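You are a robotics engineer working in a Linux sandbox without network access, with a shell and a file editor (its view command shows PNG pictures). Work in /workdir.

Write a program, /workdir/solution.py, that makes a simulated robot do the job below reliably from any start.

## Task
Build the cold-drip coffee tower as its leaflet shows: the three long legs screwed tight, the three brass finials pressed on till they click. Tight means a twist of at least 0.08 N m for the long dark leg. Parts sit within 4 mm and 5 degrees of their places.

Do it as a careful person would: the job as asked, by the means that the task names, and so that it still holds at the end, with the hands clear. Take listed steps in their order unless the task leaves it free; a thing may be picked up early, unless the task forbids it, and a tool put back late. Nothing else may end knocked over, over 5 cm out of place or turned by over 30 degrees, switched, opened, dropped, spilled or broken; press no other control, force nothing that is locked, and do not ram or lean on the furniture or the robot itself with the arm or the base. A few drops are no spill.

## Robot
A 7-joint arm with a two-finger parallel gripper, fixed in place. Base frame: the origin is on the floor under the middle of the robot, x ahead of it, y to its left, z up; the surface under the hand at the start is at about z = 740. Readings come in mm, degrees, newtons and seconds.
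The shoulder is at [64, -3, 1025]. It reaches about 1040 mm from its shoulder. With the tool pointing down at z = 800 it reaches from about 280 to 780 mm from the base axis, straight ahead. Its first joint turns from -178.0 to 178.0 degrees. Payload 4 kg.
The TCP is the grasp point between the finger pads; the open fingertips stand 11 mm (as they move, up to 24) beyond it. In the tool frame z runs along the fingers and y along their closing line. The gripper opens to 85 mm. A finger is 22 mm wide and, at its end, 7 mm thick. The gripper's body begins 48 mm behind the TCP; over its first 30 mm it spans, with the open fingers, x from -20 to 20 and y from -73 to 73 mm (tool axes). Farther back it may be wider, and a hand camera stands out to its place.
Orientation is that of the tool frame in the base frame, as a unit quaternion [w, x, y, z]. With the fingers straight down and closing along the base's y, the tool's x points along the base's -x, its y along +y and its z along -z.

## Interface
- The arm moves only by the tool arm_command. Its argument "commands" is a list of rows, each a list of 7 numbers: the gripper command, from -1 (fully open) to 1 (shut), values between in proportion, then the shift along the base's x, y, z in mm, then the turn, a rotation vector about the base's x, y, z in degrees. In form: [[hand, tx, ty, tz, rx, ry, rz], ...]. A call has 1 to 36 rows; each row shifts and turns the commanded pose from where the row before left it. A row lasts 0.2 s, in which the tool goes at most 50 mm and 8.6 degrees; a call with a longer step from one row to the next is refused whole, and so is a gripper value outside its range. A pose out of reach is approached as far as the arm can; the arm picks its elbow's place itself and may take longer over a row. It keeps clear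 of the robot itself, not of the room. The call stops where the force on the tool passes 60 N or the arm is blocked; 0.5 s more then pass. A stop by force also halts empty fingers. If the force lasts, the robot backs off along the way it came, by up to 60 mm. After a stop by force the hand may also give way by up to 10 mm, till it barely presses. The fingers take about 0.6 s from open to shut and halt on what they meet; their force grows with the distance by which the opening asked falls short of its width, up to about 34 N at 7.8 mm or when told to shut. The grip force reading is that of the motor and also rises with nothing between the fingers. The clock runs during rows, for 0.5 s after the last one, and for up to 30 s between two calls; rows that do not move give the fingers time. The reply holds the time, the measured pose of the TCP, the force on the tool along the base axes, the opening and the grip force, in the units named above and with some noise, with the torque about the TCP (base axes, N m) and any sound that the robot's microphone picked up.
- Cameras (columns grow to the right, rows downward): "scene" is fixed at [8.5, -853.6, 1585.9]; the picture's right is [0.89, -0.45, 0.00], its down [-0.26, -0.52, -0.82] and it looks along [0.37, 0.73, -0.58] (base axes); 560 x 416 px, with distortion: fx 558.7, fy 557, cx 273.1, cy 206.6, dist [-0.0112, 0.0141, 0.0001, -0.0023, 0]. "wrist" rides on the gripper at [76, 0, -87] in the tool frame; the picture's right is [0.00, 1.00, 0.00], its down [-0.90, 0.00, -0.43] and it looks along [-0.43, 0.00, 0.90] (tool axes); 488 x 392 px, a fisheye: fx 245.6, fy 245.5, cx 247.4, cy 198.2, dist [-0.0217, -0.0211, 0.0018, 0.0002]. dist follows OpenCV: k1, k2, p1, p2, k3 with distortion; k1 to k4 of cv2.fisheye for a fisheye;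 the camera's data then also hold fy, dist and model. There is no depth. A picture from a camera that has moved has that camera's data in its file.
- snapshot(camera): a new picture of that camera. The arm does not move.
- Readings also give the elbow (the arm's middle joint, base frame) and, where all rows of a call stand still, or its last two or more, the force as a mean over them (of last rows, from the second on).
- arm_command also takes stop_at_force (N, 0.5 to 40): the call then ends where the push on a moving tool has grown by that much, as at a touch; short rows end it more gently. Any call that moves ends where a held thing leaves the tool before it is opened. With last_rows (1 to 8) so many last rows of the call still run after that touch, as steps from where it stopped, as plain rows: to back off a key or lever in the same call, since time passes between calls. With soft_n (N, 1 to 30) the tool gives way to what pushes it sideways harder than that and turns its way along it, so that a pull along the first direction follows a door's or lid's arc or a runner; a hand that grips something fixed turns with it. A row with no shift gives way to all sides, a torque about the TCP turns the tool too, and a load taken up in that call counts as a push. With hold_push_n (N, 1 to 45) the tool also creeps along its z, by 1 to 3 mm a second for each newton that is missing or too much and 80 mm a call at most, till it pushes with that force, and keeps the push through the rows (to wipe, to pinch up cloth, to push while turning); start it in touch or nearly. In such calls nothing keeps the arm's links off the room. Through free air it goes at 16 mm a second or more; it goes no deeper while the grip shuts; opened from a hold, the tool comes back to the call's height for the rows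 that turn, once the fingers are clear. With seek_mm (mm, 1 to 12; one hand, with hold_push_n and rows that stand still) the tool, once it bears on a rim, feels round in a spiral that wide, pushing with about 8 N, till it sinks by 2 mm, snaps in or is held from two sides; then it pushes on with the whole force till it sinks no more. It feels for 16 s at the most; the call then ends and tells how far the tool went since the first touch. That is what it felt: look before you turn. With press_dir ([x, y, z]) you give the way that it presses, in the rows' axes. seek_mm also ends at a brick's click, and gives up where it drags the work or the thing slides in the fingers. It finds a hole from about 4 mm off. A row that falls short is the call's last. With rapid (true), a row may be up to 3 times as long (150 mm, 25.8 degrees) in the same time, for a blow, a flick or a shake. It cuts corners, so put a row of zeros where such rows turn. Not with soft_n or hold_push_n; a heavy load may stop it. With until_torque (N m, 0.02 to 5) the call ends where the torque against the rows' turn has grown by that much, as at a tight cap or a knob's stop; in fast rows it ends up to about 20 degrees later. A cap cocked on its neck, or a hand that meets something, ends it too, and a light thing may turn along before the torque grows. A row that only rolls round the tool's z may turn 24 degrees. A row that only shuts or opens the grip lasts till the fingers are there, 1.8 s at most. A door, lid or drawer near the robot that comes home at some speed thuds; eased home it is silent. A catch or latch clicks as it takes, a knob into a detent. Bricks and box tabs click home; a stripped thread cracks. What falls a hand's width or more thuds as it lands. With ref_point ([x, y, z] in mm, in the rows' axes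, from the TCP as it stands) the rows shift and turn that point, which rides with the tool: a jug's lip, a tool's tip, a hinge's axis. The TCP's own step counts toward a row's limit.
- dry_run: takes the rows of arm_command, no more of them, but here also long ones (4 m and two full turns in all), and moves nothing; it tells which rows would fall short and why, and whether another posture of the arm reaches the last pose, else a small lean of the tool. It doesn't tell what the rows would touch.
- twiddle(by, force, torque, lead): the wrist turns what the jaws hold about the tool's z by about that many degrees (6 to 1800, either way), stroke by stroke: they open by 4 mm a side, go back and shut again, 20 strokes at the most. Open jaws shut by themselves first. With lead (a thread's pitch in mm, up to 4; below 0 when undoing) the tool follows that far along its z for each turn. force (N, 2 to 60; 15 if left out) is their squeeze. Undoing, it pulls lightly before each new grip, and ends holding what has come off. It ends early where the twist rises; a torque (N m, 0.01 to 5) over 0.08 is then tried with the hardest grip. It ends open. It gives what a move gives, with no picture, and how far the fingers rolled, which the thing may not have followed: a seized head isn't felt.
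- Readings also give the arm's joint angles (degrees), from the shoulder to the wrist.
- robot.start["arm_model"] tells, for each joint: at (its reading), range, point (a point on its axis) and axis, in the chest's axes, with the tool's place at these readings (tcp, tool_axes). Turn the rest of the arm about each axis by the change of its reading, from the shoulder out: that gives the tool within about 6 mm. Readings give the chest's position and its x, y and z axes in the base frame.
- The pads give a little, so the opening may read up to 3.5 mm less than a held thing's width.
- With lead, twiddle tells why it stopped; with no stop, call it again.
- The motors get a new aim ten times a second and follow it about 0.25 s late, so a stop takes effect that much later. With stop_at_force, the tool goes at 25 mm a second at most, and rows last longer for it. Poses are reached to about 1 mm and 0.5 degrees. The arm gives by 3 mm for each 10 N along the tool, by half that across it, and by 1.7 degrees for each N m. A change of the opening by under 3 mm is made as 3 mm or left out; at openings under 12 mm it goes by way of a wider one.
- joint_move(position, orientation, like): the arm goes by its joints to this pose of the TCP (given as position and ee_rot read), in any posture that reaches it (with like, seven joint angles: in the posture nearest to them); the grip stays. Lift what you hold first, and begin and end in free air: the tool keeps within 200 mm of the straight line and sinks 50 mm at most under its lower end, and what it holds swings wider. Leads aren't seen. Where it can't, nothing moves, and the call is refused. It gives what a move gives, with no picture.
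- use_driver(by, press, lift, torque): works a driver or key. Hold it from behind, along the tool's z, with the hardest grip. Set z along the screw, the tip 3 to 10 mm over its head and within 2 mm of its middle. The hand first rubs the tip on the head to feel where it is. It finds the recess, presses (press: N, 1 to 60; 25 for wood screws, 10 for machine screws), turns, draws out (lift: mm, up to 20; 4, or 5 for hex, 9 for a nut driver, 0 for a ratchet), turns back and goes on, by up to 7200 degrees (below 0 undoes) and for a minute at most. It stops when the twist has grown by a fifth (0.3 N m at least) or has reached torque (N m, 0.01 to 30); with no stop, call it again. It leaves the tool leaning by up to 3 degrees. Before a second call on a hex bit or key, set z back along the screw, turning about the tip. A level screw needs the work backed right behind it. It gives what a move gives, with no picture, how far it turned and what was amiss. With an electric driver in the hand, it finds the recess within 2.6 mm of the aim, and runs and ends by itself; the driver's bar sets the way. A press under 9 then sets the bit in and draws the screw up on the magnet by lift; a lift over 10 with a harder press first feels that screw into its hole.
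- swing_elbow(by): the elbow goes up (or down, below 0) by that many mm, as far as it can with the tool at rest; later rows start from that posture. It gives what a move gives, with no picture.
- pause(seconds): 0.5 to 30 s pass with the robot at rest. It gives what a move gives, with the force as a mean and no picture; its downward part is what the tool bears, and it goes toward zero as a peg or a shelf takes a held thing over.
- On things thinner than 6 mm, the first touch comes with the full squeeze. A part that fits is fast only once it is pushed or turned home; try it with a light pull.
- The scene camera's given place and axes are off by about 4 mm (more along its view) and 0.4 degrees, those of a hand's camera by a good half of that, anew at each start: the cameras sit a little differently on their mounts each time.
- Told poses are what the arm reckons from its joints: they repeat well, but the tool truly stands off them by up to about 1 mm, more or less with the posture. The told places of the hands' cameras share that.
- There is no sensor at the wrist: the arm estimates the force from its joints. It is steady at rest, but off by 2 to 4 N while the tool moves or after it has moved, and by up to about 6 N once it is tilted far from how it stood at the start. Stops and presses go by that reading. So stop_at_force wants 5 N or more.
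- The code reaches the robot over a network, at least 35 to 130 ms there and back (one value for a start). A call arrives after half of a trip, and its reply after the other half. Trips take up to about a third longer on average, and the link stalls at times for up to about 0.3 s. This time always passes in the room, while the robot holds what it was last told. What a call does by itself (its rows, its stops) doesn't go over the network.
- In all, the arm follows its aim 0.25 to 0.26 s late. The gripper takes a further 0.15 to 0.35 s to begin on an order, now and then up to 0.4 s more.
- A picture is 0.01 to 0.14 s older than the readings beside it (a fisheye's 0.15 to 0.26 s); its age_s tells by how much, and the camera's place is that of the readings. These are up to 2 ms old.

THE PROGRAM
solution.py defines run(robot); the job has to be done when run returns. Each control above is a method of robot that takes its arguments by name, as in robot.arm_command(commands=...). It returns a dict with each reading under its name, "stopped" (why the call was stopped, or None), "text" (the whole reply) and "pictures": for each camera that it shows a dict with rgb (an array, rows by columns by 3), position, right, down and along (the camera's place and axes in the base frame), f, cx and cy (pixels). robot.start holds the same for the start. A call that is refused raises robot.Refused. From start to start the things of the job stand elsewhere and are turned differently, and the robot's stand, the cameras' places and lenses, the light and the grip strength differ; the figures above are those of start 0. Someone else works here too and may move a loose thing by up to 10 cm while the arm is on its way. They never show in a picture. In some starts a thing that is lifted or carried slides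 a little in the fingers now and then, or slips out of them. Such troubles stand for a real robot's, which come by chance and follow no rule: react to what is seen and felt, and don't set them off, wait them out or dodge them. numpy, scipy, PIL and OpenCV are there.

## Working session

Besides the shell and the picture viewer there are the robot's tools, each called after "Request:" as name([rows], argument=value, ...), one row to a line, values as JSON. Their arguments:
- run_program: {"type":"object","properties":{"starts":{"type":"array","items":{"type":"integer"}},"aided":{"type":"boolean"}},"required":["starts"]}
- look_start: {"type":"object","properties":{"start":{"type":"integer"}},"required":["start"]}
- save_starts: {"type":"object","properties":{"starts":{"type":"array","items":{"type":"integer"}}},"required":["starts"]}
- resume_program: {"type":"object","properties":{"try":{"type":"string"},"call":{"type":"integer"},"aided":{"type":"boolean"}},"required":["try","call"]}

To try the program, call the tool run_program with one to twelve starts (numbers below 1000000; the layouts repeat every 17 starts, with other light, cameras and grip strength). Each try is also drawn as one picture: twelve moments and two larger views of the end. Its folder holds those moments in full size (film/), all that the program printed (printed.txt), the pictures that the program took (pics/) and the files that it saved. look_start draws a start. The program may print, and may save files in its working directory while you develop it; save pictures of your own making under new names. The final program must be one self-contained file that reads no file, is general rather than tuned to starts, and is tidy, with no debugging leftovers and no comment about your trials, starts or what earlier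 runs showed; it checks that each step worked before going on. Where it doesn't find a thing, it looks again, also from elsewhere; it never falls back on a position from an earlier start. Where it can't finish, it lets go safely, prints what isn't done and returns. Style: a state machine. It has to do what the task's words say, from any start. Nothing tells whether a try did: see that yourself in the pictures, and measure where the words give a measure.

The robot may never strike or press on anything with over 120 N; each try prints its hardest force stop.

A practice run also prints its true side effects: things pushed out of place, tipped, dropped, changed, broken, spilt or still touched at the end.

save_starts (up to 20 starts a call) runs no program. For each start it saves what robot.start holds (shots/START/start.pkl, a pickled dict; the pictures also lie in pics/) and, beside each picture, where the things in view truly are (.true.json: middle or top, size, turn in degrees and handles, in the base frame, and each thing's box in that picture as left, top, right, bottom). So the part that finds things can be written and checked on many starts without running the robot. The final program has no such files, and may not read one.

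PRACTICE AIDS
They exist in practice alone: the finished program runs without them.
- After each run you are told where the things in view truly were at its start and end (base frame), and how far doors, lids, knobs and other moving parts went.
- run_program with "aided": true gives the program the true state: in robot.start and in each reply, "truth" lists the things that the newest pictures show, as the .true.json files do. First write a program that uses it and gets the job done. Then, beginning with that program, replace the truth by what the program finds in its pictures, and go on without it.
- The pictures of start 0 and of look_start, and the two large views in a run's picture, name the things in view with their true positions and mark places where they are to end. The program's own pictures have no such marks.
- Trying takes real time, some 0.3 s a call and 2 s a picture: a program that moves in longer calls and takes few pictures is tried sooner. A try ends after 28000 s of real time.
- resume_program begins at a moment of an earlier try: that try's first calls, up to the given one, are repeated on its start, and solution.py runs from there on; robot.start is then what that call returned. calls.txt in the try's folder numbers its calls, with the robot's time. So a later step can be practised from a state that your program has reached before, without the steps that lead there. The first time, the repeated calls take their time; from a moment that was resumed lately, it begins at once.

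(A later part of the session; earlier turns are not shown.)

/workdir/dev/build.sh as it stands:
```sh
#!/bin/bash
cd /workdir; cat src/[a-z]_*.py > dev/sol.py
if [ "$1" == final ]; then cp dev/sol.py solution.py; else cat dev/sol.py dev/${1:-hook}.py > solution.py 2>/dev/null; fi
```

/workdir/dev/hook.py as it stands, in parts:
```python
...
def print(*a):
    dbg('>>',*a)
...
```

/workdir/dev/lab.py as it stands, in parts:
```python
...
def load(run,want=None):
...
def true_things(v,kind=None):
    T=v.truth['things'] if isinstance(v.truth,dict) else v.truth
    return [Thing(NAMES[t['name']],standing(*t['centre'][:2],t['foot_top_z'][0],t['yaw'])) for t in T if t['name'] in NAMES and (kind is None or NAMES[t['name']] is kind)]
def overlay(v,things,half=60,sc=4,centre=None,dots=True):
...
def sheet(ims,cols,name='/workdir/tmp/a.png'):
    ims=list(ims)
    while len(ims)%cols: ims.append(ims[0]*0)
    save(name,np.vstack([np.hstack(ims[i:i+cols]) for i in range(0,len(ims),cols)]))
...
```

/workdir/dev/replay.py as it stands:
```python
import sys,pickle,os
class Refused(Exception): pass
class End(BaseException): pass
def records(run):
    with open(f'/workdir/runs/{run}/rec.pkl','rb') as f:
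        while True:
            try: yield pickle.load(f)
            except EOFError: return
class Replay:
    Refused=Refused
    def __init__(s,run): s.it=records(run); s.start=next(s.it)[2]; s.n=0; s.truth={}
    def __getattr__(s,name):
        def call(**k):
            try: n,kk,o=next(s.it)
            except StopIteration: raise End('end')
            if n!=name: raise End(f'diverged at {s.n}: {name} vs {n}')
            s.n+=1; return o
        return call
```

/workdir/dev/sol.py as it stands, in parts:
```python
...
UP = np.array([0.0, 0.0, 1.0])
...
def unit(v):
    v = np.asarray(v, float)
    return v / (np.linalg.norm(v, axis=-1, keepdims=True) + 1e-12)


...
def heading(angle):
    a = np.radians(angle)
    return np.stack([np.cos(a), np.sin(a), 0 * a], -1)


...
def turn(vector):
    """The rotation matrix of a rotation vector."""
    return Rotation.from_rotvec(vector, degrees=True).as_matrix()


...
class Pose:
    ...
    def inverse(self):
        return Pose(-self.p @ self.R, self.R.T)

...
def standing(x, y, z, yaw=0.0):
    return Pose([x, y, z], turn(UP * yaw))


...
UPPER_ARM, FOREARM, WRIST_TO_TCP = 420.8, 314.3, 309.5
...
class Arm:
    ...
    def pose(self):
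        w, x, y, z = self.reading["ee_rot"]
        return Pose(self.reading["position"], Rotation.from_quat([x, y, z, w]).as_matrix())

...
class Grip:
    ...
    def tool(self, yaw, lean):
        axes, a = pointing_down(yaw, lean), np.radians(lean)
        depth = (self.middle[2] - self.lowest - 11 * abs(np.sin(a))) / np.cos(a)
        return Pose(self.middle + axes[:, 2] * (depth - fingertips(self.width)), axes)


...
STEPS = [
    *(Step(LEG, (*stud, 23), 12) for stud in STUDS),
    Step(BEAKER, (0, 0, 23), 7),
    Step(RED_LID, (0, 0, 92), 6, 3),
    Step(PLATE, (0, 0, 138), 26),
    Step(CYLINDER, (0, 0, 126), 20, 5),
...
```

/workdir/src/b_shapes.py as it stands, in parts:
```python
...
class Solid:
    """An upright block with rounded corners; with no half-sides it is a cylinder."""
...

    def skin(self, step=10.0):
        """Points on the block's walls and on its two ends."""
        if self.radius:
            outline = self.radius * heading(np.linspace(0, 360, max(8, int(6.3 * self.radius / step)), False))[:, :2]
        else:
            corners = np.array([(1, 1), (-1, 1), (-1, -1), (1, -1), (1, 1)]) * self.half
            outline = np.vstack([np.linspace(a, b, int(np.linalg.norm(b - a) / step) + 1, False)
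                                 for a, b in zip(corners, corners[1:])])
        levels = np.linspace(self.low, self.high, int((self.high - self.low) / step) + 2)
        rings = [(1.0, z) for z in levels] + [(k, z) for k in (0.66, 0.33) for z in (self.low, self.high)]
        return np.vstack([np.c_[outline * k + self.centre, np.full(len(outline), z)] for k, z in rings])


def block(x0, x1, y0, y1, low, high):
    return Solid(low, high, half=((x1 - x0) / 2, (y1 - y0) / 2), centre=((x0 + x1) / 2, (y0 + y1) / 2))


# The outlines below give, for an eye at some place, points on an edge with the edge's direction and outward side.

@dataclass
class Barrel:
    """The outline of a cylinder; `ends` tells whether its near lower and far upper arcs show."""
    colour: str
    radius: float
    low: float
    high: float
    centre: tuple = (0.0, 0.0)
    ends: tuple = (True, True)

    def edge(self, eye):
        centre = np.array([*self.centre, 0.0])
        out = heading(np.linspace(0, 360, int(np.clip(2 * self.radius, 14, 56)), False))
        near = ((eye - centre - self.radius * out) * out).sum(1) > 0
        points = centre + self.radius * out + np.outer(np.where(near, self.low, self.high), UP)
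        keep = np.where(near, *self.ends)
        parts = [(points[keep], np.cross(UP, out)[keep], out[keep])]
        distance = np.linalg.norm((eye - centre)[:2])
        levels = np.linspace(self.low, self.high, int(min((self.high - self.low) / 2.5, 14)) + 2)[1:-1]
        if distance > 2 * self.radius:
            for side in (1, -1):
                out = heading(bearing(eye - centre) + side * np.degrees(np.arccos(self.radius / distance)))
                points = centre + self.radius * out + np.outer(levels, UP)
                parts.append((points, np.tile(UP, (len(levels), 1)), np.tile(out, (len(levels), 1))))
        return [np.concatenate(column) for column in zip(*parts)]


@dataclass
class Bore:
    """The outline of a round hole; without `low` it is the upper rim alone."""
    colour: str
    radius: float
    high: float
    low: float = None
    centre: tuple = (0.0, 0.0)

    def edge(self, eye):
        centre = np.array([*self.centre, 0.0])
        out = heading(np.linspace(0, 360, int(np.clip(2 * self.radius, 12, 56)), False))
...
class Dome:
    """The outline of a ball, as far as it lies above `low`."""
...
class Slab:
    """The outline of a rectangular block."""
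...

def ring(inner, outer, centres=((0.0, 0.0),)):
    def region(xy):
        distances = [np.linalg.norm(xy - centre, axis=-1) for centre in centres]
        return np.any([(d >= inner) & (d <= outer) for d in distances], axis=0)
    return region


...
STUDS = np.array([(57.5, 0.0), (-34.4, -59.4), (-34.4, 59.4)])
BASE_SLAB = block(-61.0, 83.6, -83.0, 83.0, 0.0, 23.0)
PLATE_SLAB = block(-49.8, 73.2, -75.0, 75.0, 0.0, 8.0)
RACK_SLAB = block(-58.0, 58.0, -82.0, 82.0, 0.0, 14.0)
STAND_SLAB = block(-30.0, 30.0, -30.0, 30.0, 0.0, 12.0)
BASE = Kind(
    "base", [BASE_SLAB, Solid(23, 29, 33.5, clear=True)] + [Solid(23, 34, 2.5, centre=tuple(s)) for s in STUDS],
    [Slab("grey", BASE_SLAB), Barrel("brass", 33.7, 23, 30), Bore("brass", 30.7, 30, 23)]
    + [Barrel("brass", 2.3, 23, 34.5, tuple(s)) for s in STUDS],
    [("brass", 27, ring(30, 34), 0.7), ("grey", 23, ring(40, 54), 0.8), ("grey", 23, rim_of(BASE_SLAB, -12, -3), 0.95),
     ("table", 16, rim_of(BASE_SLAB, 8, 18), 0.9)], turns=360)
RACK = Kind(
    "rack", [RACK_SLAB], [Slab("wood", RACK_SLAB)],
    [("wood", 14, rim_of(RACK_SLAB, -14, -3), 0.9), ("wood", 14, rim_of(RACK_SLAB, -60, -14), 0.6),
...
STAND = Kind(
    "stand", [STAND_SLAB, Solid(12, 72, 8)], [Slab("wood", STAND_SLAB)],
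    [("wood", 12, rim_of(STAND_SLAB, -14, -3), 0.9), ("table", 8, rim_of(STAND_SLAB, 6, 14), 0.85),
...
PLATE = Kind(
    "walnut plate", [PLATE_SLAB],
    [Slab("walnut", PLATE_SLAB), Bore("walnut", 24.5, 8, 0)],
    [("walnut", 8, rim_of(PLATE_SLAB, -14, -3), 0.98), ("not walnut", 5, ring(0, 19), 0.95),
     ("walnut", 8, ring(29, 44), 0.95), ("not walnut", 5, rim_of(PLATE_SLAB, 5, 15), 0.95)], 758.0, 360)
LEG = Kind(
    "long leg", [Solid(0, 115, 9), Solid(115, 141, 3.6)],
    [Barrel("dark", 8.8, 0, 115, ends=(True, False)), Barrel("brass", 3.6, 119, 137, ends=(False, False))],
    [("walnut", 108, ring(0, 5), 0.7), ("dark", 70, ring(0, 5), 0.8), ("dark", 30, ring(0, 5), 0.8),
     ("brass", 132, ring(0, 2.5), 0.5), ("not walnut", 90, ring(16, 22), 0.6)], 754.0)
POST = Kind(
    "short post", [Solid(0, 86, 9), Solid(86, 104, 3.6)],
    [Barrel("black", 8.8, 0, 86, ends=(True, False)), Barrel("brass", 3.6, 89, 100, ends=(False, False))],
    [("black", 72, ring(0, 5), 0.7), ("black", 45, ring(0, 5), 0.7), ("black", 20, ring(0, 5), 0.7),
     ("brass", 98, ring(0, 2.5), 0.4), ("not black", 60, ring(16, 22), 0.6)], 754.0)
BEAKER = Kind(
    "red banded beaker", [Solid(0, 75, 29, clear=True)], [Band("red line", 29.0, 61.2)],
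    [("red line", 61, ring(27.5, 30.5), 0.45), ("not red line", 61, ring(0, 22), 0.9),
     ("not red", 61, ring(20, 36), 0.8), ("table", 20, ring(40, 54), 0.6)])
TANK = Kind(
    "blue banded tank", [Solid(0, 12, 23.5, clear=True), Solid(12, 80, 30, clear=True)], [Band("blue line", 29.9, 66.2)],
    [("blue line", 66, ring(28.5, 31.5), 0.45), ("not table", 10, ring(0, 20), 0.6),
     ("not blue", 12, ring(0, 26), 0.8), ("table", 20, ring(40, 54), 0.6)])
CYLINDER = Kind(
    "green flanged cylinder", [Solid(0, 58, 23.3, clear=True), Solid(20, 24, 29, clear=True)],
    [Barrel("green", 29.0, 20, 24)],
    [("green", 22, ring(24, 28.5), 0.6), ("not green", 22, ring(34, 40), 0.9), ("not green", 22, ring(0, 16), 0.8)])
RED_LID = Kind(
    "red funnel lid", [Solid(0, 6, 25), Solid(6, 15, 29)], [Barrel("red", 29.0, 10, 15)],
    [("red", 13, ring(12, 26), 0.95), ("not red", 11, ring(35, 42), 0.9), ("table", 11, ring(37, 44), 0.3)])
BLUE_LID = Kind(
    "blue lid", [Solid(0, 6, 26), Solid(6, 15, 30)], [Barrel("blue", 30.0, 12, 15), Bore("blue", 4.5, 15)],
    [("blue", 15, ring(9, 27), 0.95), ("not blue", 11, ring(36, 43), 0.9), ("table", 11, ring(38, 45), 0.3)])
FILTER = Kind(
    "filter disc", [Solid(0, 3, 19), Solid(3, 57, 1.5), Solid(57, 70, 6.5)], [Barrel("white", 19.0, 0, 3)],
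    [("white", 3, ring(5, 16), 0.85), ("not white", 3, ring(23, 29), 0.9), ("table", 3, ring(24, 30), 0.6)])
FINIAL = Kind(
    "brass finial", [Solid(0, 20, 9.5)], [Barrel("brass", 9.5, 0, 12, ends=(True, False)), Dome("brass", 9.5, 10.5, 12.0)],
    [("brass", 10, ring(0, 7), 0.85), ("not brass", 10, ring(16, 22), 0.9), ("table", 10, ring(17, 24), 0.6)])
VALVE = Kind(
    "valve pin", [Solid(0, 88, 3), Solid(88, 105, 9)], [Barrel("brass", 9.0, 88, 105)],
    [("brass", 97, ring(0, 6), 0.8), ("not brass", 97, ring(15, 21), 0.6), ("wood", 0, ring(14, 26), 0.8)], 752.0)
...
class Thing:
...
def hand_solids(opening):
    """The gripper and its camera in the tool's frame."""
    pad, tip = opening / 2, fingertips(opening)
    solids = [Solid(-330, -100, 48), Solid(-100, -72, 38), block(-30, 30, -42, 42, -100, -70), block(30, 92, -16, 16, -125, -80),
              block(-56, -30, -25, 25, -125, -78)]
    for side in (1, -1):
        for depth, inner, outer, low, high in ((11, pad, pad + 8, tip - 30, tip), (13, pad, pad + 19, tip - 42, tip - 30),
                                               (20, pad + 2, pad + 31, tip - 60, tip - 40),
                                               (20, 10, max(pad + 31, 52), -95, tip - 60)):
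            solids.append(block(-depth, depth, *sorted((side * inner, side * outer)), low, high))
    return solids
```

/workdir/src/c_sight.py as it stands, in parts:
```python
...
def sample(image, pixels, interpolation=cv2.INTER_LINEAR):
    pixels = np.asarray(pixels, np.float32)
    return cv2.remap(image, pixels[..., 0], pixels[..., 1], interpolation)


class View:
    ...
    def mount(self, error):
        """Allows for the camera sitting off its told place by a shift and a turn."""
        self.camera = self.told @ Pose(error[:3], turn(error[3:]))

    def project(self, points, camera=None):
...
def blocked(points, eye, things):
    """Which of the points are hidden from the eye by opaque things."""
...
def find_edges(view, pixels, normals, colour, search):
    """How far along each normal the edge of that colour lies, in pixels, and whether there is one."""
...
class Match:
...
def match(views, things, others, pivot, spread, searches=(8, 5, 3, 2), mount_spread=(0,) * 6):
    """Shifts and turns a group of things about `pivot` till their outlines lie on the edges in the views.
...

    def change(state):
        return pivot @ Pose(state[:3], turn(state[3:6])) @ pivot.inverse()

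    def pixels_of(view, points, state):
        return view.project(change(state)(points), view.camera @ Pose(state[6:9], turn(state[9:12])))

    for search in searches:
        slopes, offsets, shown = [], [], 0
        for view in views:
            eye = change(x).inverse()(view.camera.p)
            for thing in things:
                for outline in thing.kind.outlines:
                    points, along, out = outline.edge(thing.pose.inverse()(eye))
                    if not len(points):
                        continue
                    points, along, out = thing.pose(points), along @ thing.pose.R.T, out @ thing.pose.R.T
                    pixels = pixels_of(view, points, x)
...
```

View /workdir/tmp/a.png

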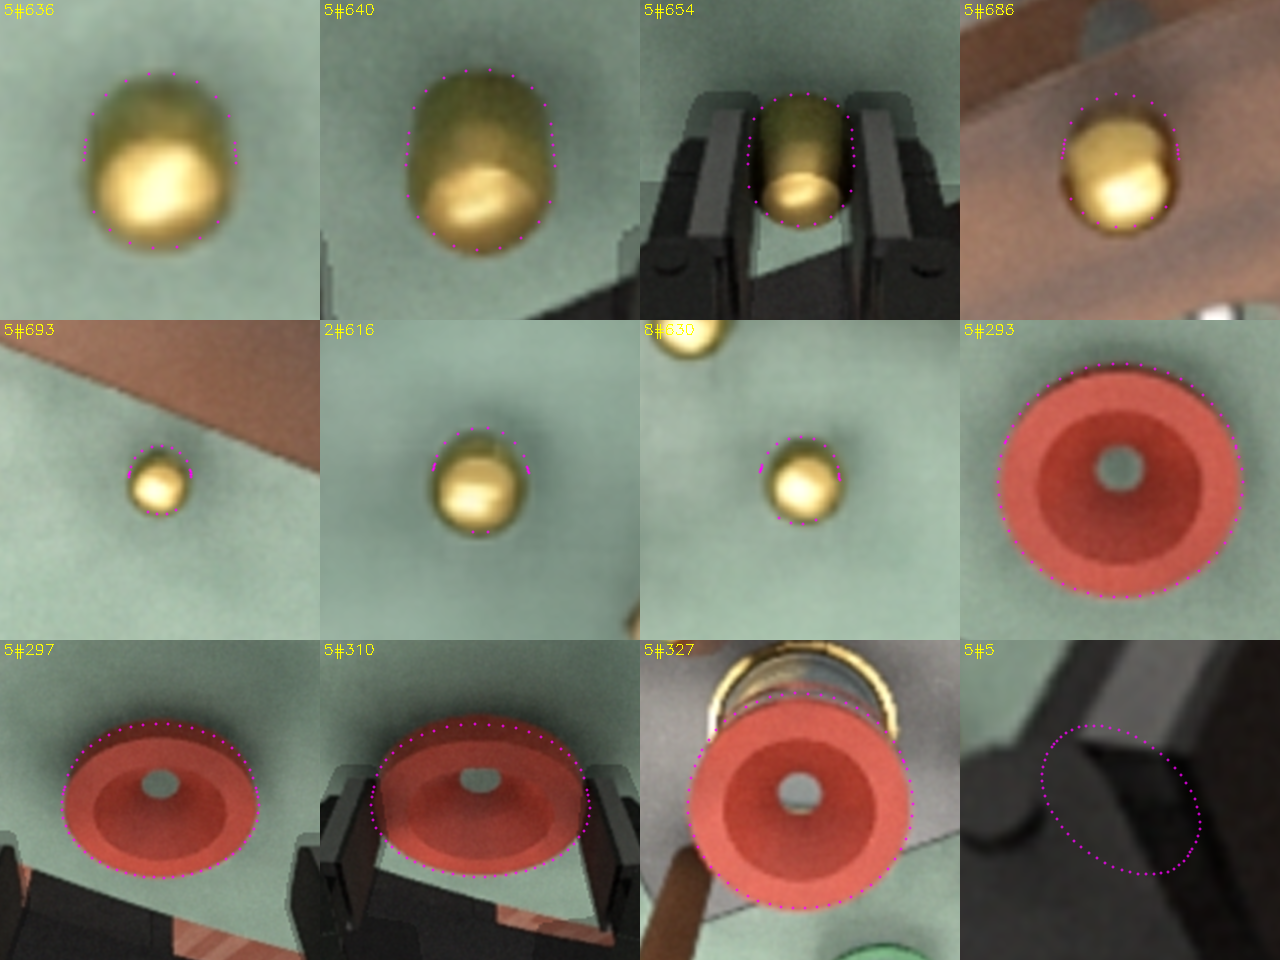

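```bash
cd /workdir; cp -r src dev/src_v1; python - <<'E'
s=open('src/b_shapes.py').read()
a=s.index('# The outlines below give'); b=s.index('def ring(')
s=s[:a]+'''# The outlines below give, for an eye at some place, points on an edge with the edge's direction and outward side.

@dataclass
class Hull:
    """The silhouette of the convex hull of some points, as far as it lies under the height `below`."""
    colour: str
    points: np.ndarray
    count: int
    below: float = np.inf

    def edge(self, eye):
        rays = self.points - eye
        sight = unit(rays.mean(0))
        across = unit(np.cross(sight, (0.6, 0.8, 0.01)))
        flat = rays @ np.array([across, np.cross(sight, across)]).T / np.maximum(rays @ sight, 5)[:, None]
        order = cv2.convexHull((1000 * flat).astype(np.float32), returnPoints=False)[:, 0]
        order = np.r_[order, order[0]]
        run = np.r_[0, np.cumsum(np.linalg.norm(np.diff(flat[order], axis=0), axis=1))]
        side, share = np.divmod(np.interp((np.arange(self.count) + 0.5) / self.count * run[-1], run, range(len(run))), 1)
        first, last = self.points[order[side.astype(int)]], self.points[order[side.astype(int) + 1]]
        points, along = first + share[:, None] * (last - first), unit(last - first)
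        out = unit(np.cross(along, points - eye))
        out *= np.sign(((points - self.points.mean(0)) * out).sum(1))[:, None]
        keep = points[:, 2] < self.below
        return points[keep], along[keep], out[keep]


def lathe(*profile, centre=(0.0, 0.0)):
    """Points on circles, each given as (radius, height)."""
    return np.vstack([radius * heading(np.arange(0, 360, 7.5)) + (*centre, z) for radius, z in profile])


@dataclass
class Bore:
    """The outline of a round hole."""
    colour: str
    radius: float
    low: float
    high: float
    centre: tuple = (0.0, 0.0)

    def edge(self, eye):
        out = heading(np.linspace(0, 360, int(np.clip(2 * self.radius, 12, 56)), False))
        points = self.radius * out + (*self.centre, 0.0)
        points[:, 2] = np.where(((eye - points) * out).sum(1) < 0, self.low, self.high)
        return points, np.cross(UP, out), -out


@dataclass
class Band:
    """A thin coloured line round a glass."""
    colour: str
    radius: float
    height: float

    def edge(self, eye):
        out = heading(np.linspace(0, 360, 60, False))
        return self.radius * out + self.height * UP, np.cross(UP, out), out


'''+s[b:]
s=s.replace('''    def skin(self, step=10.0):''','''    def corners(self):
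        return np.array([(*(np.multiply((i, j), self.half) + self.centre), z)
                         for i, j, z in product((1, -1), (1, -1), (self.low, self.high))])

    def skin(self, step=10.0):''')
s=s.replace('''[Slab("grey", BASE_SLAB), Barrel("brass", 33.7, 23, 30), Bore("brass", 30.7, 30, 23)]
    + [Barrel("brass", 2.3, 23, 34.5, tuple(s)) for s in STUDS],''','''[Hull("grey", BASE_SLAB.corners(), 100), Hull("brass", lathe((33.7, 23), (33.7, 30)), 56), Bore("brass", 30.7, 23, 30)]
    + [Hull("brass", lathe((2.3, 23), (2.3, 34.5), centre=s), 16) for s in STUDS],''')
s=s.replace('Slab("wood", RACK_SLAB)','Hull("wood", RACK_SLAB.corners(), 80)').replace('Slab("wood", STAND_SLAB)','Hull("wood", STAND_SLAB.corners(), 60)')
s=s.replace('[Slab("walnut", PLATE_SLAB), Bore("walnut", 24.5, 8, 0)]','[Hull("walnut", PLATE_SLAB.corners(), 100), Bore("walnut", 24.5, 0, 8)]')
s=s.replace('[Barrel("dark", 8.8, 0, 115, ends=(True, False)), Barrel("brass", 3.6, 119, 137, ends=(False, False))]','[Hull("dark", lathe((8.8, 0), (8.8, 115)), 56, 114.9), Hull("brass", lathe((3.6, 119), (3.6, 137), (2, 141)), 20)]')
s=s.replace('[Barrel("black", 8.8, 0, 86, ends=(True, False)), Barrel("brass", 3.6, 89, 100, ends=(False, False))]','[Hull("black", lathe((8.8, 0), (8.8, 85)), 50, 84.9), Hull("brass", lathe((3.6, 87), (3.6, 100), (2, 104)), 18)]')
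s=s.replace('[Barrel("green", 29.0, 20, 24)]','[Hull("green", lathe((29, 20), (29, 24)), 60)]')
s=s.replace('[Barrel("red", 29.0, 10, 15)]','[Hull("red", lathe((26, 0), (29, 12), (29, 15)), 60), Bore("red", 6, 0, 2)]')
s=s.replace('[Barrel("blue", 30.0, 12, 15), Bore("blue", 4.5, 15)]','[Hull("blue", lathe((26, 0), (30, 12), (30, 15)), 60), Bore("blue", 4.5, 15, 15)]')
s=s.replace('[Barrel("white", 19.0, 0, 3)]','[Hull("white", lathe((19, 0), (19, 3)), 44)]')
s=s.replace('[Barrel("brass", 9.5, 0, 12, ends=(True, False)), Dome("brass", 9.5, 10.5, 12.0)]','[Hull("brass", lathe((9.5, 0), (9.5, 14), (8, 17.5), (4.5, 20)), 36)]')
s=s.replace('[Barrel("brass", 9.0, 88, 105)]','[Hull("brass", lathe((9, 88), (9, 105)), 36)]')
open('src/b_shapes.py','w').write(s)
s=open('src/c_sight.py').read()
s=s.replace("        slopes, offsets, shown = [], [], 0\n","        slopes, offsets, shown = [np.zeros((0, len(free)))], [[]], 0\n")
open('src/c_sight.py','w').write(s)
E
dev/build.sh none; cd dev; cat > bundle.py <<'E'
from lab import *
import copy
def bundle(groups,build,dims,free,searches=(5,3,2,2),mounts=None,sd=3.):
    """groups: [(views, thing, others)] ; build(dims)->{kind name: outlines}; free: names of dims. z of things is fixed."""
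    runs=sorted({v.run for g in groups for v in g[0]}); N=len(free); G=len(groups); M=N+3*G+7*len(runs); sw={r:0. for r in runs}
    mnt={v.run:v.mnt.copy() for g in groups for v in g[0]}
    for search in searches:
        A=[];b=[];tag=[]; O=build(dims); OP=[build({**dims,f:dims[f]+.01}) for f in free]; shown={}
        for g,(views,t,others) in enumerate(groups):
            for v in views:
                v.mount(mnt[v.run]); ri=N+3*G+7*runs.index(v.run); eye=t.pose.inverse()(v.camera.p)
                for oi,o in enumerate(O[t.kind.name]):
                    P,al,out=o.edge(eye)
                    if not len(P): continue
                    W=t.pose(P); u=v.project(W); nr=unit(v.project(t.pose(P+.1*al))-u)[:,::-1]*(1,-1); nr*=np.sign(((v.project(t.pose(P+.1*out))-u)*nr).sum(1))[:,None]
                    vis=sample(v.open,u[None])[0]>.99
                    if not vis.any(): continue
                    if others: vis&=~blocked(t.pose(P+out),v.camera.p,others)
                    off,f=find_edges(v,u,nr,o.colour,search); J=np.zeros((len(P),M)); d=lambda q:((q-u)*nr).sum(1)/.01
                    for i,op in enumerate(OP):
                        Q=op[t.kind.name][oi].edge(eye)[0]
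                        if len(Q)==len(P): J[:,i]=d(v.project(t.pose(Q)))
                    for i in range(2): J[:,N+3*g+i]=d(v.project(W+.01*np.eye(3)[i]))
                    J[:,N+3*g+2]=d(v.project(t.pose(P@turn(UP*.01).T)))*bool(t.kind.turns)
                    if mounts:
                        for i,e in enumerate(.01*np.eye(6)): J[:,ri+i]=d(v.project(W,v.camera@Pose(e[:3],turn(e[3:]))))
                    J[:,ri+6]=not isinstance(o,Band); k=vis&f&(np.abs(J).max(1)<30); key=f'{t.kind.name[:9]}{min(oi,3)}'
                    A.append(J[k]); b.append((off-J[:,ri+6]*sw[v.run])[k]); tag+=[key]*k.sum(); shown[key]=shown.get(key,0)+vis.sum()
        A=np.vstack(A);b=np.concatenate(b);x=np.zeros(M); pri=np.r_[np.full(N,sd),np.tile([5,5,3],G),np.tile([3,3,3,.5,.5,.5,.1],len(runs))]**-2.
        for sc in np.linspace(search/2,.6,5):
            Wt=A.T/(1+((b-A@x)/sc)**2); H=Wt@A+np.diag(pri); x=np.linalg.solve(H,Wt@b)
        for f,d in zip(free,x): dims[f]+=d
        for g,(_,t,_) in enumerate(groups): t.pose=Pose(t.pose.p+(*x[N+3*g:N+3*g+2],0),turn(UP*x[N+3*g+2])@t.pose.R)
        for i,r in enumerate(runs): y=x[N+3*G+7*i:][:7]; mnt[r]=mnt[r]+y[:6]; sw[r]+=y[6]
    for g in groups:
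        for v in g[0]: v.mnt=mnt[v.run]; v.mount(v.mnt)
    r=b-A@x; s=np.sqrt(np.diag(np.linalg.inv(H))); tag=np.array(tag)
    print(' '.join(f'{f}={dims[f]:.2f}±{e:.2f}' for f,e in zip(free,s)))
    print(' '.join(f'{k}:{(np.abs(r[tag==k])<1).sum()}/{n}' for k,n in shown.items()),'swell',np.array(list(sw.values())))
    if mounts:
        for r in runs: print(r,mnt[r])
    return mnt
E
cat > t6.py <<'E'
from bundle import *
import pickle
D=dict(bx0=-61,bx1=83.6,by=83,blow=0,bhigh=23,ro=33.7,ri=30.7,rz=30,sr=2.3,sz=34.5,s0=57.5,s1=-34.4,s2=59.4, px0=-49.8,px1=73.2,py=75,plow=0,phigh=8,pr=24.4,ph=4.5,
  lr=8.8,lpr=3.6,lpz=137,ltop=2, qr=8.8,qpz=100, bandr=29,bandz=61.2,tr=29.9,tz=66.2,gr=29,g0=20,g1=24, r0=26,r1=29,rz1=12,rz2=15,rh=6.1,rhz=2, u0=26,u1=30,uz1=12,uz2=15,uh=4.4,
  wr=19,wz=3,w0=0, f0=9.5,fz=14,f1=8,f2=4.5, vr=9,v0=88,v1=105)
D={k:float(v) for k,v in D.items()}
def build(d):
    g=type('g',(),d); S=[(g.s0,0),(g.s1,-g.s2),(g.s1,g.s2)]
    return {BASE.name:[Hull('grey',block(g.bx0,g.bx1,-g.by,g.by,g.blow,g.bhigh).corners(),100),Hull('brass',lathe((g.ro,23),(g.ro,g.rz)),56),Bore('brass',g.ri,23,g.rz)]+[Hull('brass',lathe((g.sr,23),(g.sr,g.sz),centre=s),16) for s in S],
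     PLATE.name:[Hull('walnut',block(g.px0,g.px1,-g.py,g.py,g.plow,g.phigh).corners(),100),Bore('walnut',g.pr,g.plow,g.phigh)]+[Bore('walnut',g.ph,8,8,s) for s in S],
     LEG.name:[Hull('dark',lathe((g.lr,0),(g.lr,115)),56,114.9),Hull('brass',lathe((g.lpr,119),(g.lpr,g.lpz),(g.ltop,141)),20)],
     POST.name:[Hull('black',lathe((g.qr,0),(g.qr,85)),50,84.9),Hull('brass',lathe((g.lpr,87),(g.lpr,g.qpz),(g.ltop,104)),18)],
     BEAKER.name:[Band('red line',g.bandr,g.bandz)],TANK.name:[Band('blue line',g.tr,g.tz)],CYLINDER.name:[Hull('green',lathe((g.gr,g.g0),(g.gr,g.g1)),60)],
     RED_LID.name:[Hull('red',lathe((g.r0,0),(g.r1,g.rz1),(g.r1,g.rz2)),60),Bore('red',g.rh,0,g.rhz)],
     BLUE_LID.name:[Hull('blue',lathe((g.u0,0),(g.u1,g.uz1),(g.u1,g.uz2)),60),Bore('blue',g.uh,15,15)],
     FILTER.name:[Hull('white',lathe((g.wr,g.w0),(g.wr,g.wz)),44)],FINIAL.name:[Hull('brass',lathe((g.f0,0),(g.f0,g.fz),(g.f1,17.5),(g.f2,20)),36)],
     VALVE.name:[Hull('brass',lathe((g.vr,g.v0),(g.vr,g.v1)),36)]}
def slim(v):
    v.hue=tuple(h.astype(np.float32) for h in v.hue); return v
def groups_of(run):
    V=list(load(run,lambda n,s,st,p:st in('calibrate','choose','grasp') and s not in(1,2,9,10)).values()); G=[]
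    log=open(f'/workdir/runs/{run}/log.txt').read(); bp=np.array(re.search(r'match base 1 v 6.*-> \[(.*)\]',log)[1].split(),float)
    yaw=-42 if run.endswith(('t8','t11')) else 0
    G.append(([v for v in V if v.state=='calibrate'],Thing(BASE,standing(*bp[:2],740,yaw)),[]))
    b=G[0][1]; b.pose=match(G[0][0],[b],[],b.pose,(5,5,0,0,0,4)).change@b.pose
    T0=true_things(V[0])
    for t in T0:
        if t.kind is PLATE: t.pose=standing(*t.pose.p,t.pose.yaw+90)@Pose((-11.7,0,0))
        mine=[v for v in V if v.state!='calibrate' and STEPS[v.step].kind is t.kind and np.linalg.norm(v.tool.p[:2]-t.pose.p[:2])<(75 if t.kind is PLATE else 35)]
        near=[v for v in V if v not in mine and np.linalg.norm(v.camera.p-t.pose.p)<300 and v.step<min(i for i,s in enumerate(STEPS) if s.kind is t.kind)]
        if t.kind in(LEG,POST): near=[]
        if len(mine+near)>=2: t.p0=t.pose.p.copy(); G.append((mine+near,t,[o for o in T0 if o is not t and o.kind is t.kind]))
    return G
if __name__=='__main__':
    G=[g for r in ('015_start2','015_start3','015_start5','015_start8') for g in groups_of(r)]
    print([(g[1].kind.name[:6],len(g[0])) for g in G])
    bundle(G,build,D,list(D),mounts=True)
    pickle.dump(D,open('/workdir/tmp/D.pkl','wb'))
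    for r in ('2','3','5','8'):
        E=np.array([g[1].pose.p-g[1].p0 for g in G if hasattr(g[1],'p0') and g[0][0].run.endswith(r)]); print(r,E.mean(0),E.std(0))
E
time python t6.py
```

```text
[('base', 6), ('walnut', 3), ('walnut', 3), ('short ', 3), ('red ba', 7), ('red fu', 4), ('green ', 8), ('filter', 5), ('blue b', 6), ('blue l', 5), ('valve ', 11), ('long l', 3), ('brass ', 9), ('brass ', 4), ('base', 6), ('walnut', 6), ('walnut', 7), ('short ', 3), ('red ba', 6), ('red fu', 3), ('green ', 4), ('filter', 9), ('blue b', 9), ('blue l', 6), ('valve ', 8), ('brass ', 2), ('long l', 3), ('brass ', 6), ('base', 6), ('walnut', 5), ('walnut', 6), ('short ', 3), ('red ba', 6), ('red fu', 3), ('green ', 10), ('filter', 3), ('blue b', 13), ('blue l', 6), ('valve ', 9), ('long l', 3), ('brass ', 12), ('brass ', 4), ('base', 6), ('walnut', 3), ('walnut', 3), ('short ', 3), ('red ba', 4), ('red fu', 4), ('green ', 9), ('filter', 7), ('blue b', 7), ('valve ', 3), ('brass ', 9), ('long l', 3), ('brass ', 10)]
bx0=-62.37±0.09 bx1=85.47±0.07 by=84.97±0.07 blow=10.52±2.04 bhigh=21.13±0.14 ro=33.76±0.06 ri=30.98±0.05 rz=30.63±0.19 sr=2.54±0.05 sz=34.21±0.23 s0=58.04±0.06 s1=-35.03±0.06 s2=60.07±0.05 px0=-49.77±0.08 px1=72.94±0.06 py=74.83±0.05 plow=0.09±0.13 phigh=8.30±0.10 pr=24.12±0.05 ph=4.46±0.04 lr=8.85±0.06 lpr=3.85±0.05 lpz=137.70±0.39 ltop=2.20±0.13 qr=8.79±0.06 qpz=99.88±0.48 bandr=29.04±0.03 bandz=62.85±0.11 tr=29.99±0.05 tz=66.98±0.12 gr=29.06±0.05 g0=20.11±0.17 g1=24.17±0.13 r0=26.17±0.13 r1=29.11±0.07 rz1=11.06±0.68 rz2=15.10±0.15 rh=5.90±0.09 rhz=0.11±0.35 u0=25.99±0.23 u1=29.92±0.09 uz1=12.17±0.74 uz2=14.33±0.23 uh=3.36±0.12 wr=19.35±0.07 wz=5.47±0.24 w0=5.09±0.20 f0=9.13±0.05 fz=12.50±0.52 f1=7.75±0.07 f2=5.86±0.02 vr=9.01±0.08 v0=88.10±0.17 v1=103.59±0.20
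base0:2118/2368 base1:1141/1344 base2:909/1344 base3:1126/1152 walnut pl0:2220/2627 walnut pl1:888/1213 walnut pl2:276/355 walnut pl3:523/535 short pos0:359/359 short pos1:168/216 red bande0:1062/1077 red funne0:640/741 red funne1:154/156 green fla0:1327/1369 filter di0:761/780 blue band0:666/689 blue lid0:424/467 valve pin0:282/304 long leg0:437/439 long leg1:176/240 brass fin0:1421/1565 blue lid1:61/88 swell [-0.09 -0.09 -0.1  -0.11]
015_start2 [ 0.88 -0.53  0.86 -0.19  0.01 -0.02]
015_start3 [-0.16  1.54 -1.93 -0.31 -0.    0.07]
015_start5 [ 1.67 -1.25 -4.21 -0.29  0.04 -0.16]
015_start8 [ 0.7  -1.23 -0.15 -0.03  0.18  0.06]
2 [-0.9   0.09  0.  ] [0.37 0.54 0.  ]
3 [-0.68  0.11  0.  ] [0.46 0.23 0.  ]
5 [-0.43  0.33  0.  ] [0.42 0.35 0.  ]
8 [ 0.33 -0.06  0.  ] [0.31 0.4  0.  ]
real	0m27.977s
user	0m27.931s
sys	0m1.167s
```

```bash
cd /workdir/dev; python - <<'E'
from replay import records
import numpy as np,cv2,glob
R=list(records('015_start8'))
for i in range(626,633):
    n,k,o=R[i]; print(i,n,o.get('t'),o.get('position'),o.get('wrist_force'),o.get('joint angles'),len(k.get('commands',[])),np.sum(k.get('commands',[[0]*7]),0).round()[1:],[(t['centre'],t['tilt']) for t in o.get('truth') or [] if 'plate' in t['name']], o['text'].split('\n')[-1][:100] if n!='snapshot' else '')
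print(np.array(R[632][1]['commands']).round()[:,1:].tolist())
im=cv2.imread('/workdir/runs/015_start8/film.png'); a=cv2.imread(sorted(glob.glob('/workdir/runs/015_start8/film/*'))[-1]); print(a.shape)
cv2.imwrite('/workdir/tmp/a.png',cv2.resize(a,None,fx=2,fy=2,interpolation=cv2.INTER_CUBIC))
E
```

```text
626 snapshot None None None None 0 [0 0 0 0 0 0] [([592.0, -175.0, 882.0], 0), ([593.0, -175.0, 975.0], 0)] 
627 arm_command 1307.7 [576.5, -171.3, 1068.5] [-0.5, -1.0, -0.6] [-20.3, 33.3, -4.2, 56.6, 2.7, 90.1, 43.6] 1 [0. 0. 0. 0. 0. 0.] [([592.0, -175.0, 882.0], 0), ([593.0, -175.0, 975.0], 0)] chest axes: [[1.0, 0.0, 0.0], [0.0, 1.0, 0.0], [0.0, 0.0, 1.0]]
628 arm_command 1312.6 [453.9, -123.3, 936.4] [-0.3, -1.2, 1.5] [-15.9, 14.9, 2.4, 112.3, -1.6, 42.8, 2.1] 20 [-122.   48. -132.    1.  -11.  -44.] [([592.0, -175.0, 882.0], 0), ([593.0, -175.0, 975.0], 0)] chest axes: [[1.0, 0.0, 0.0], [0.0, 1.0, 0.0], [0.0, 0.0, 1.0]]
629 arm_command 1313.6 [454.0, -123.4, 936.7] [-0.3, -1.3, 1.5] [-15.9, 14.9, 2.4, 112.3, -1.6, 42.8, 2.1] 2 [0. 0. 0. 0. 0. 0.] [([592.0, -175.0, 882.0], 0), ([593.0, -175.0, 975.0], 0)] chest axes: [[1.0, 0.0, 0.0], [0.0, 1.0, 0.0], [0.0, 0.0, 1.0]]
630 snapshot None None None None 0 [0 0 0 0 0 0] [([592.0, -175.0, 882.0], 0), ([593.0, -175.0, 975.0], 0)] 
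631 arm_command 1318.2 [454.0, -123.4, 936.7] [-0.3, -1.2, 1.5] [-15.9, 14.9, 2.4, 112.3, -1.6, 42.8, 2.1] 1 [0. 0. 0. 0. 0. 0.] [([592.0, -175.0, 882.0], 0), ([593.0, -175.0, 975.0], 0)] chest axes: [[1.0, 0.0, 0.0], [0.0, 1.0, 0.0], [0.0, 0.0, 1.0]]
632 arm_command 1323.2 [473.3, -127.1, 828.0] [-2.3, -1.2, 52.1] [-2.4, 30.6, 18.0, 114.5, -13.6, 29.8, -61.8] 21 [   7.    3. -138.    9.    8.  -73.] [([592.0, -175.0, 883.0], 1), ([586.0, -171.0, 992.0], 13)] chest axes: [[1.0, 0.0, 0.001], [0.0, 1.0, -0.0003], [-0.001, 0.0003, 1.0]]
[[0.0, 0.0, 0.0, 0.0, 0.0, -0.0], [0.0, 0.0, 0.0, 0.0, 0.0, 0.0], [1.0, 0.0, -1.0, 1.0, 0.0, -5.0], [1.0, 0.0, -1.0, 1.0, 0.0, -5.0], [1.0, 0.0, -1.0, 1.0, 0.0, -5.0], [1.0, 0.0, -1.0, 1.0, 1.0, -5.0], [1.0, 0.0, -1.0, 1.0, 1.0, -5.0], [1.0, 0.0, -1.0, 1.0, 1.0, -5.0], [1.0, 0.0, -1.0, 1.0, 1.0, -5.0], [1.0, 0.0, -1.0, 1.0, 1.0, -5.0], [1.0, 0.0, -1.0, 1.0, 1.0, -5.0], [1.0, 0.0, -1.0, 0.0, 1.0, -5.0], [1.0, 0.0, -1.0, 0.0, 1.0, -5.0], [1.0, 0.0, -1.0, 0.0, 1.0, -5.0], [1.0, 0.0, -1.0, 0.0, 1.0, -5.0], [1.0, 0.0, -1.0, 0.0, 1.0, -5.0], [0.0, 0.0, -30.0, 0.0, 0.0, 0.0], [0.0, 0.0, -30.0, 0.0, 0.0, 0.0], [0.0, 0.0, -30.0, 0.0, 0.0, 0.0], [0.0, 0.0, -30.0, 0.0, 0.0, 0.0], [0.0, 0.0, 0.0, 0.0, 0.0, 0.0]]
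(400, 640, 3)
```

View /workdir/tmp/a.png

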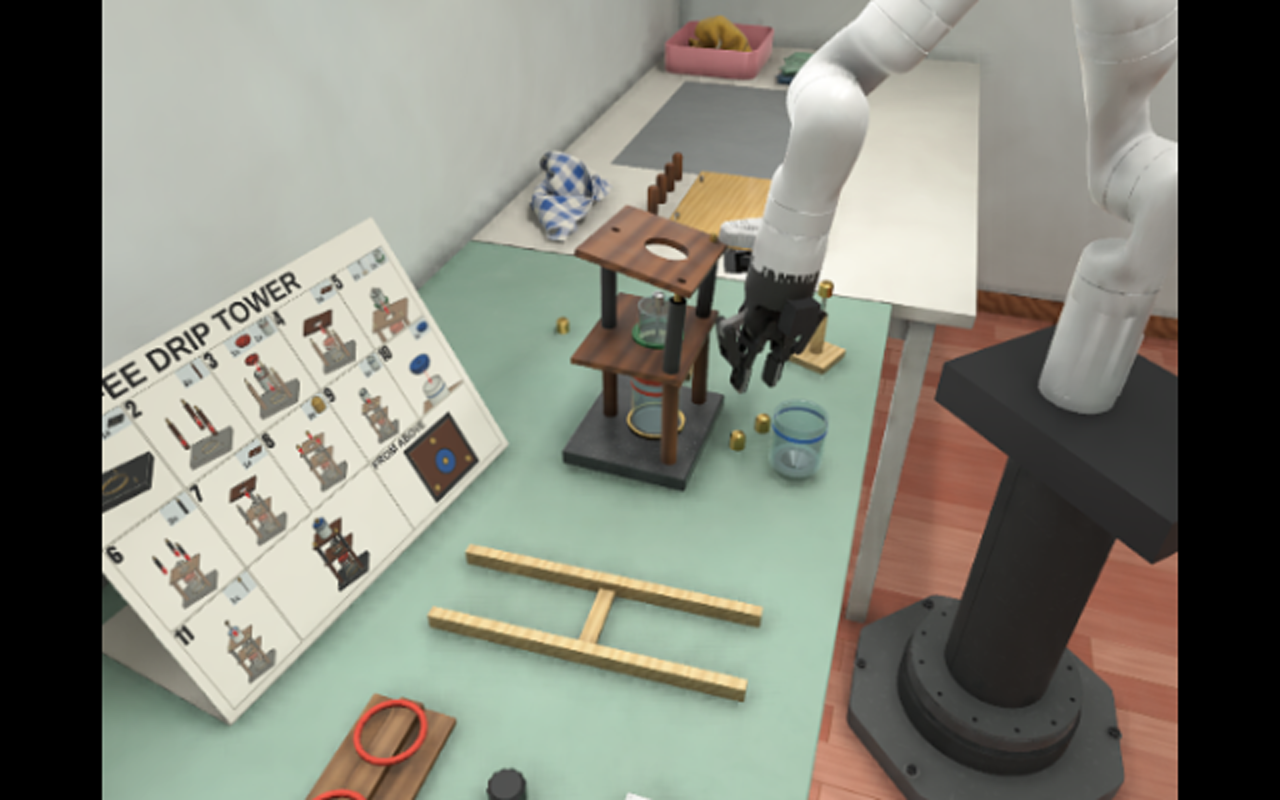

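```bash
cd /workdir; python - <<'E'
s=open('src/b_shapes.py').read()
a=s.index('    solids = [Solid(-330'); b=s.index('    for side in (1, -1):\n        for depth')
s=s[:a]+'''    solids = [Solid(-360, -255, 70), Solid(-255, -100, 47), Solid(-100, -72, 38), block(-30, 30, -42, 42, -100, -70),
              block(30, 92, -16, 16, -125, -80), block(30, 90, -50, 50, -185, -143), block(-56, -30, -25, 25, -125, -78)]
'''+s[b:]
open('src/b_shapes.py','w').write(s)
E
dev/build.sh none; cd dev; cat > t7.py <<'E'
from lab import *
import json
ims=[]
for run in ('015_start8','015_start0','015_start5','015_start2'):
    R=list(records(run)); cam=R[0][2]['pictures']['scene']; last=[o for n,k,o in R if 'position' in o][-1]
    a=cv2.imread(sorted(glob.glob(f'/workdir/runs/{run}/film/*'))[-1])[...,::-1]; H,W=cam['rgb'].shape[:2]; k=400/H; x0=(640-W*k)/2
    w,x,y,z=last['ee_rot']; T=Pose(last['position'],Rotation.from_quat([x,y,z,w]).as_matrix())
    C=Pose(cam['position'],np.array([cam['right'],cam['down'],cam['along']]).T); sc=3
    def pr(P):
        q=C.inverse()(P); u=np.c_[cam['f']*q[:,0]/q[:,2]+cam['cx'],cam.get('fy',cam['f'])*q[:,1]/q[:,2]+cam['cy']]; return ((u+.5)*k+(x0,0))*sc
    im=np.ascontiguousarray(cv2.resize(a,None,fx=sc,fy=sc,interpolation=cv2.INTER_CUBIC))
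    for s in hand_solids(last['opening']): cv2.polylines(im,[cv2.convexHull(pr(T(s.skin(5))).astype(np.int32))],True,(255,0,0),1)
    wr=T((0,0,-WRIST_TO_TCP)); el=np.array(last['elbow']); d=unit(el-wr); e1=unit(np.cross(d,UP)); e2=np.cross(d,e1); ring_=48*heading(np.arange(0,360,20.))[:,:2]@np.array([e1,e2])
    cv2.polylines(im,[cv2.convexHull(pr(np.vstack([wr+ring_,el+ring_])).astype(np.int32))],True,(0,0,255),1)
    m=pr(T([(0,0,-190)]))[0]; ims.append(cv2.getRectSubPix(im,(400,760),(float(m[0]),float(m[1]))))
sheet(ims,4)
E
python t7.py
```

```text
(no output)
```

View /workdir/tmp/a.png

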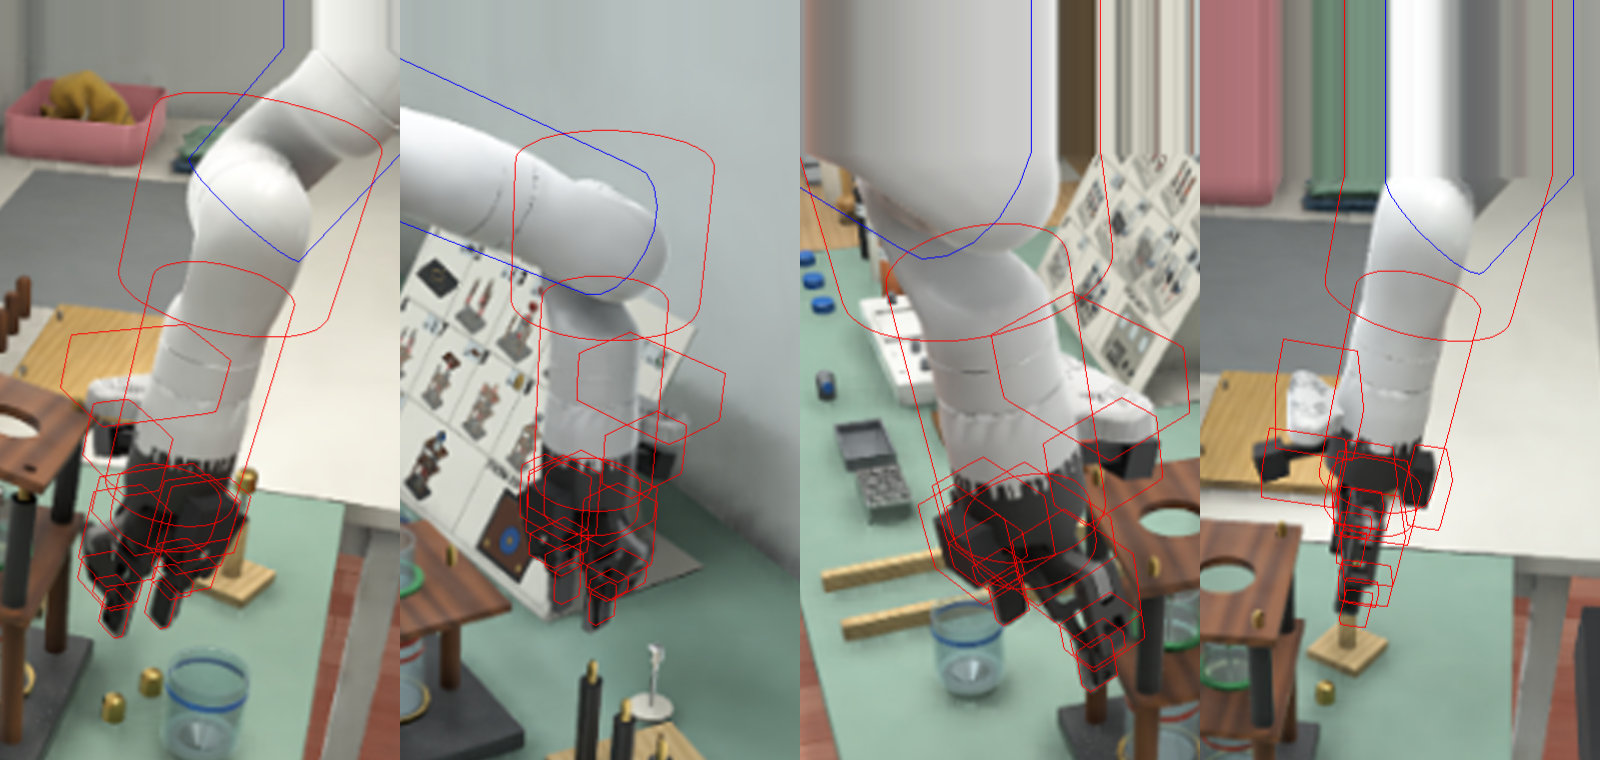

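```bash
cd /workdir/dev; cat > t5.py <<'E'
from lab import *
ims=[]
V=list(load('015_start5',lambda n,s,st,p:s==7).values())
f=Thing(FILTER,standing(594.7,-168,740)); c=lambda v,p:v.project(np.array(p))
ims+=[overlay(V[0],[f],40,4,c(V[0],f.pose((0,0,35)))),overlay(V[1],[f],53.4,3,c(V[1],f.pose((0,0,40))))[:320,:320],overlay(V[4],[f],80,2,(247,215))]
f=Thing(FILTER,standing(525.7,198,870)); ims+=[overlay(V[5],[f],53.4,3,c(V[5],f.pose((0,0,40))))[:320,:320]]
for run in('015_start5','015_start2'):
  V=list(load(run,lambda n,s,st,p:st in('calibrate','grasp','choose')).values())
  for K in (VALVE,VALVE,TANK,BLUE_LID):
    t=true_things(V[0],K)[0]; W=[v for v in V if sample(v.open,v.project(t.pose([[(0,0,0),(0,0,K.height)]]))).min()>.9]
    v=min(W,key=lambda v:np.linalg.norm(v.camera.p-t.pose.p)); V.remove(v); ims.append(overlay(v,[t],53.4,3,c(v,t.pose((0,0,K.height*.55))))[:320,:320])
sheet(ims,4)
E
python t5.py
```

```text
(no output)
```

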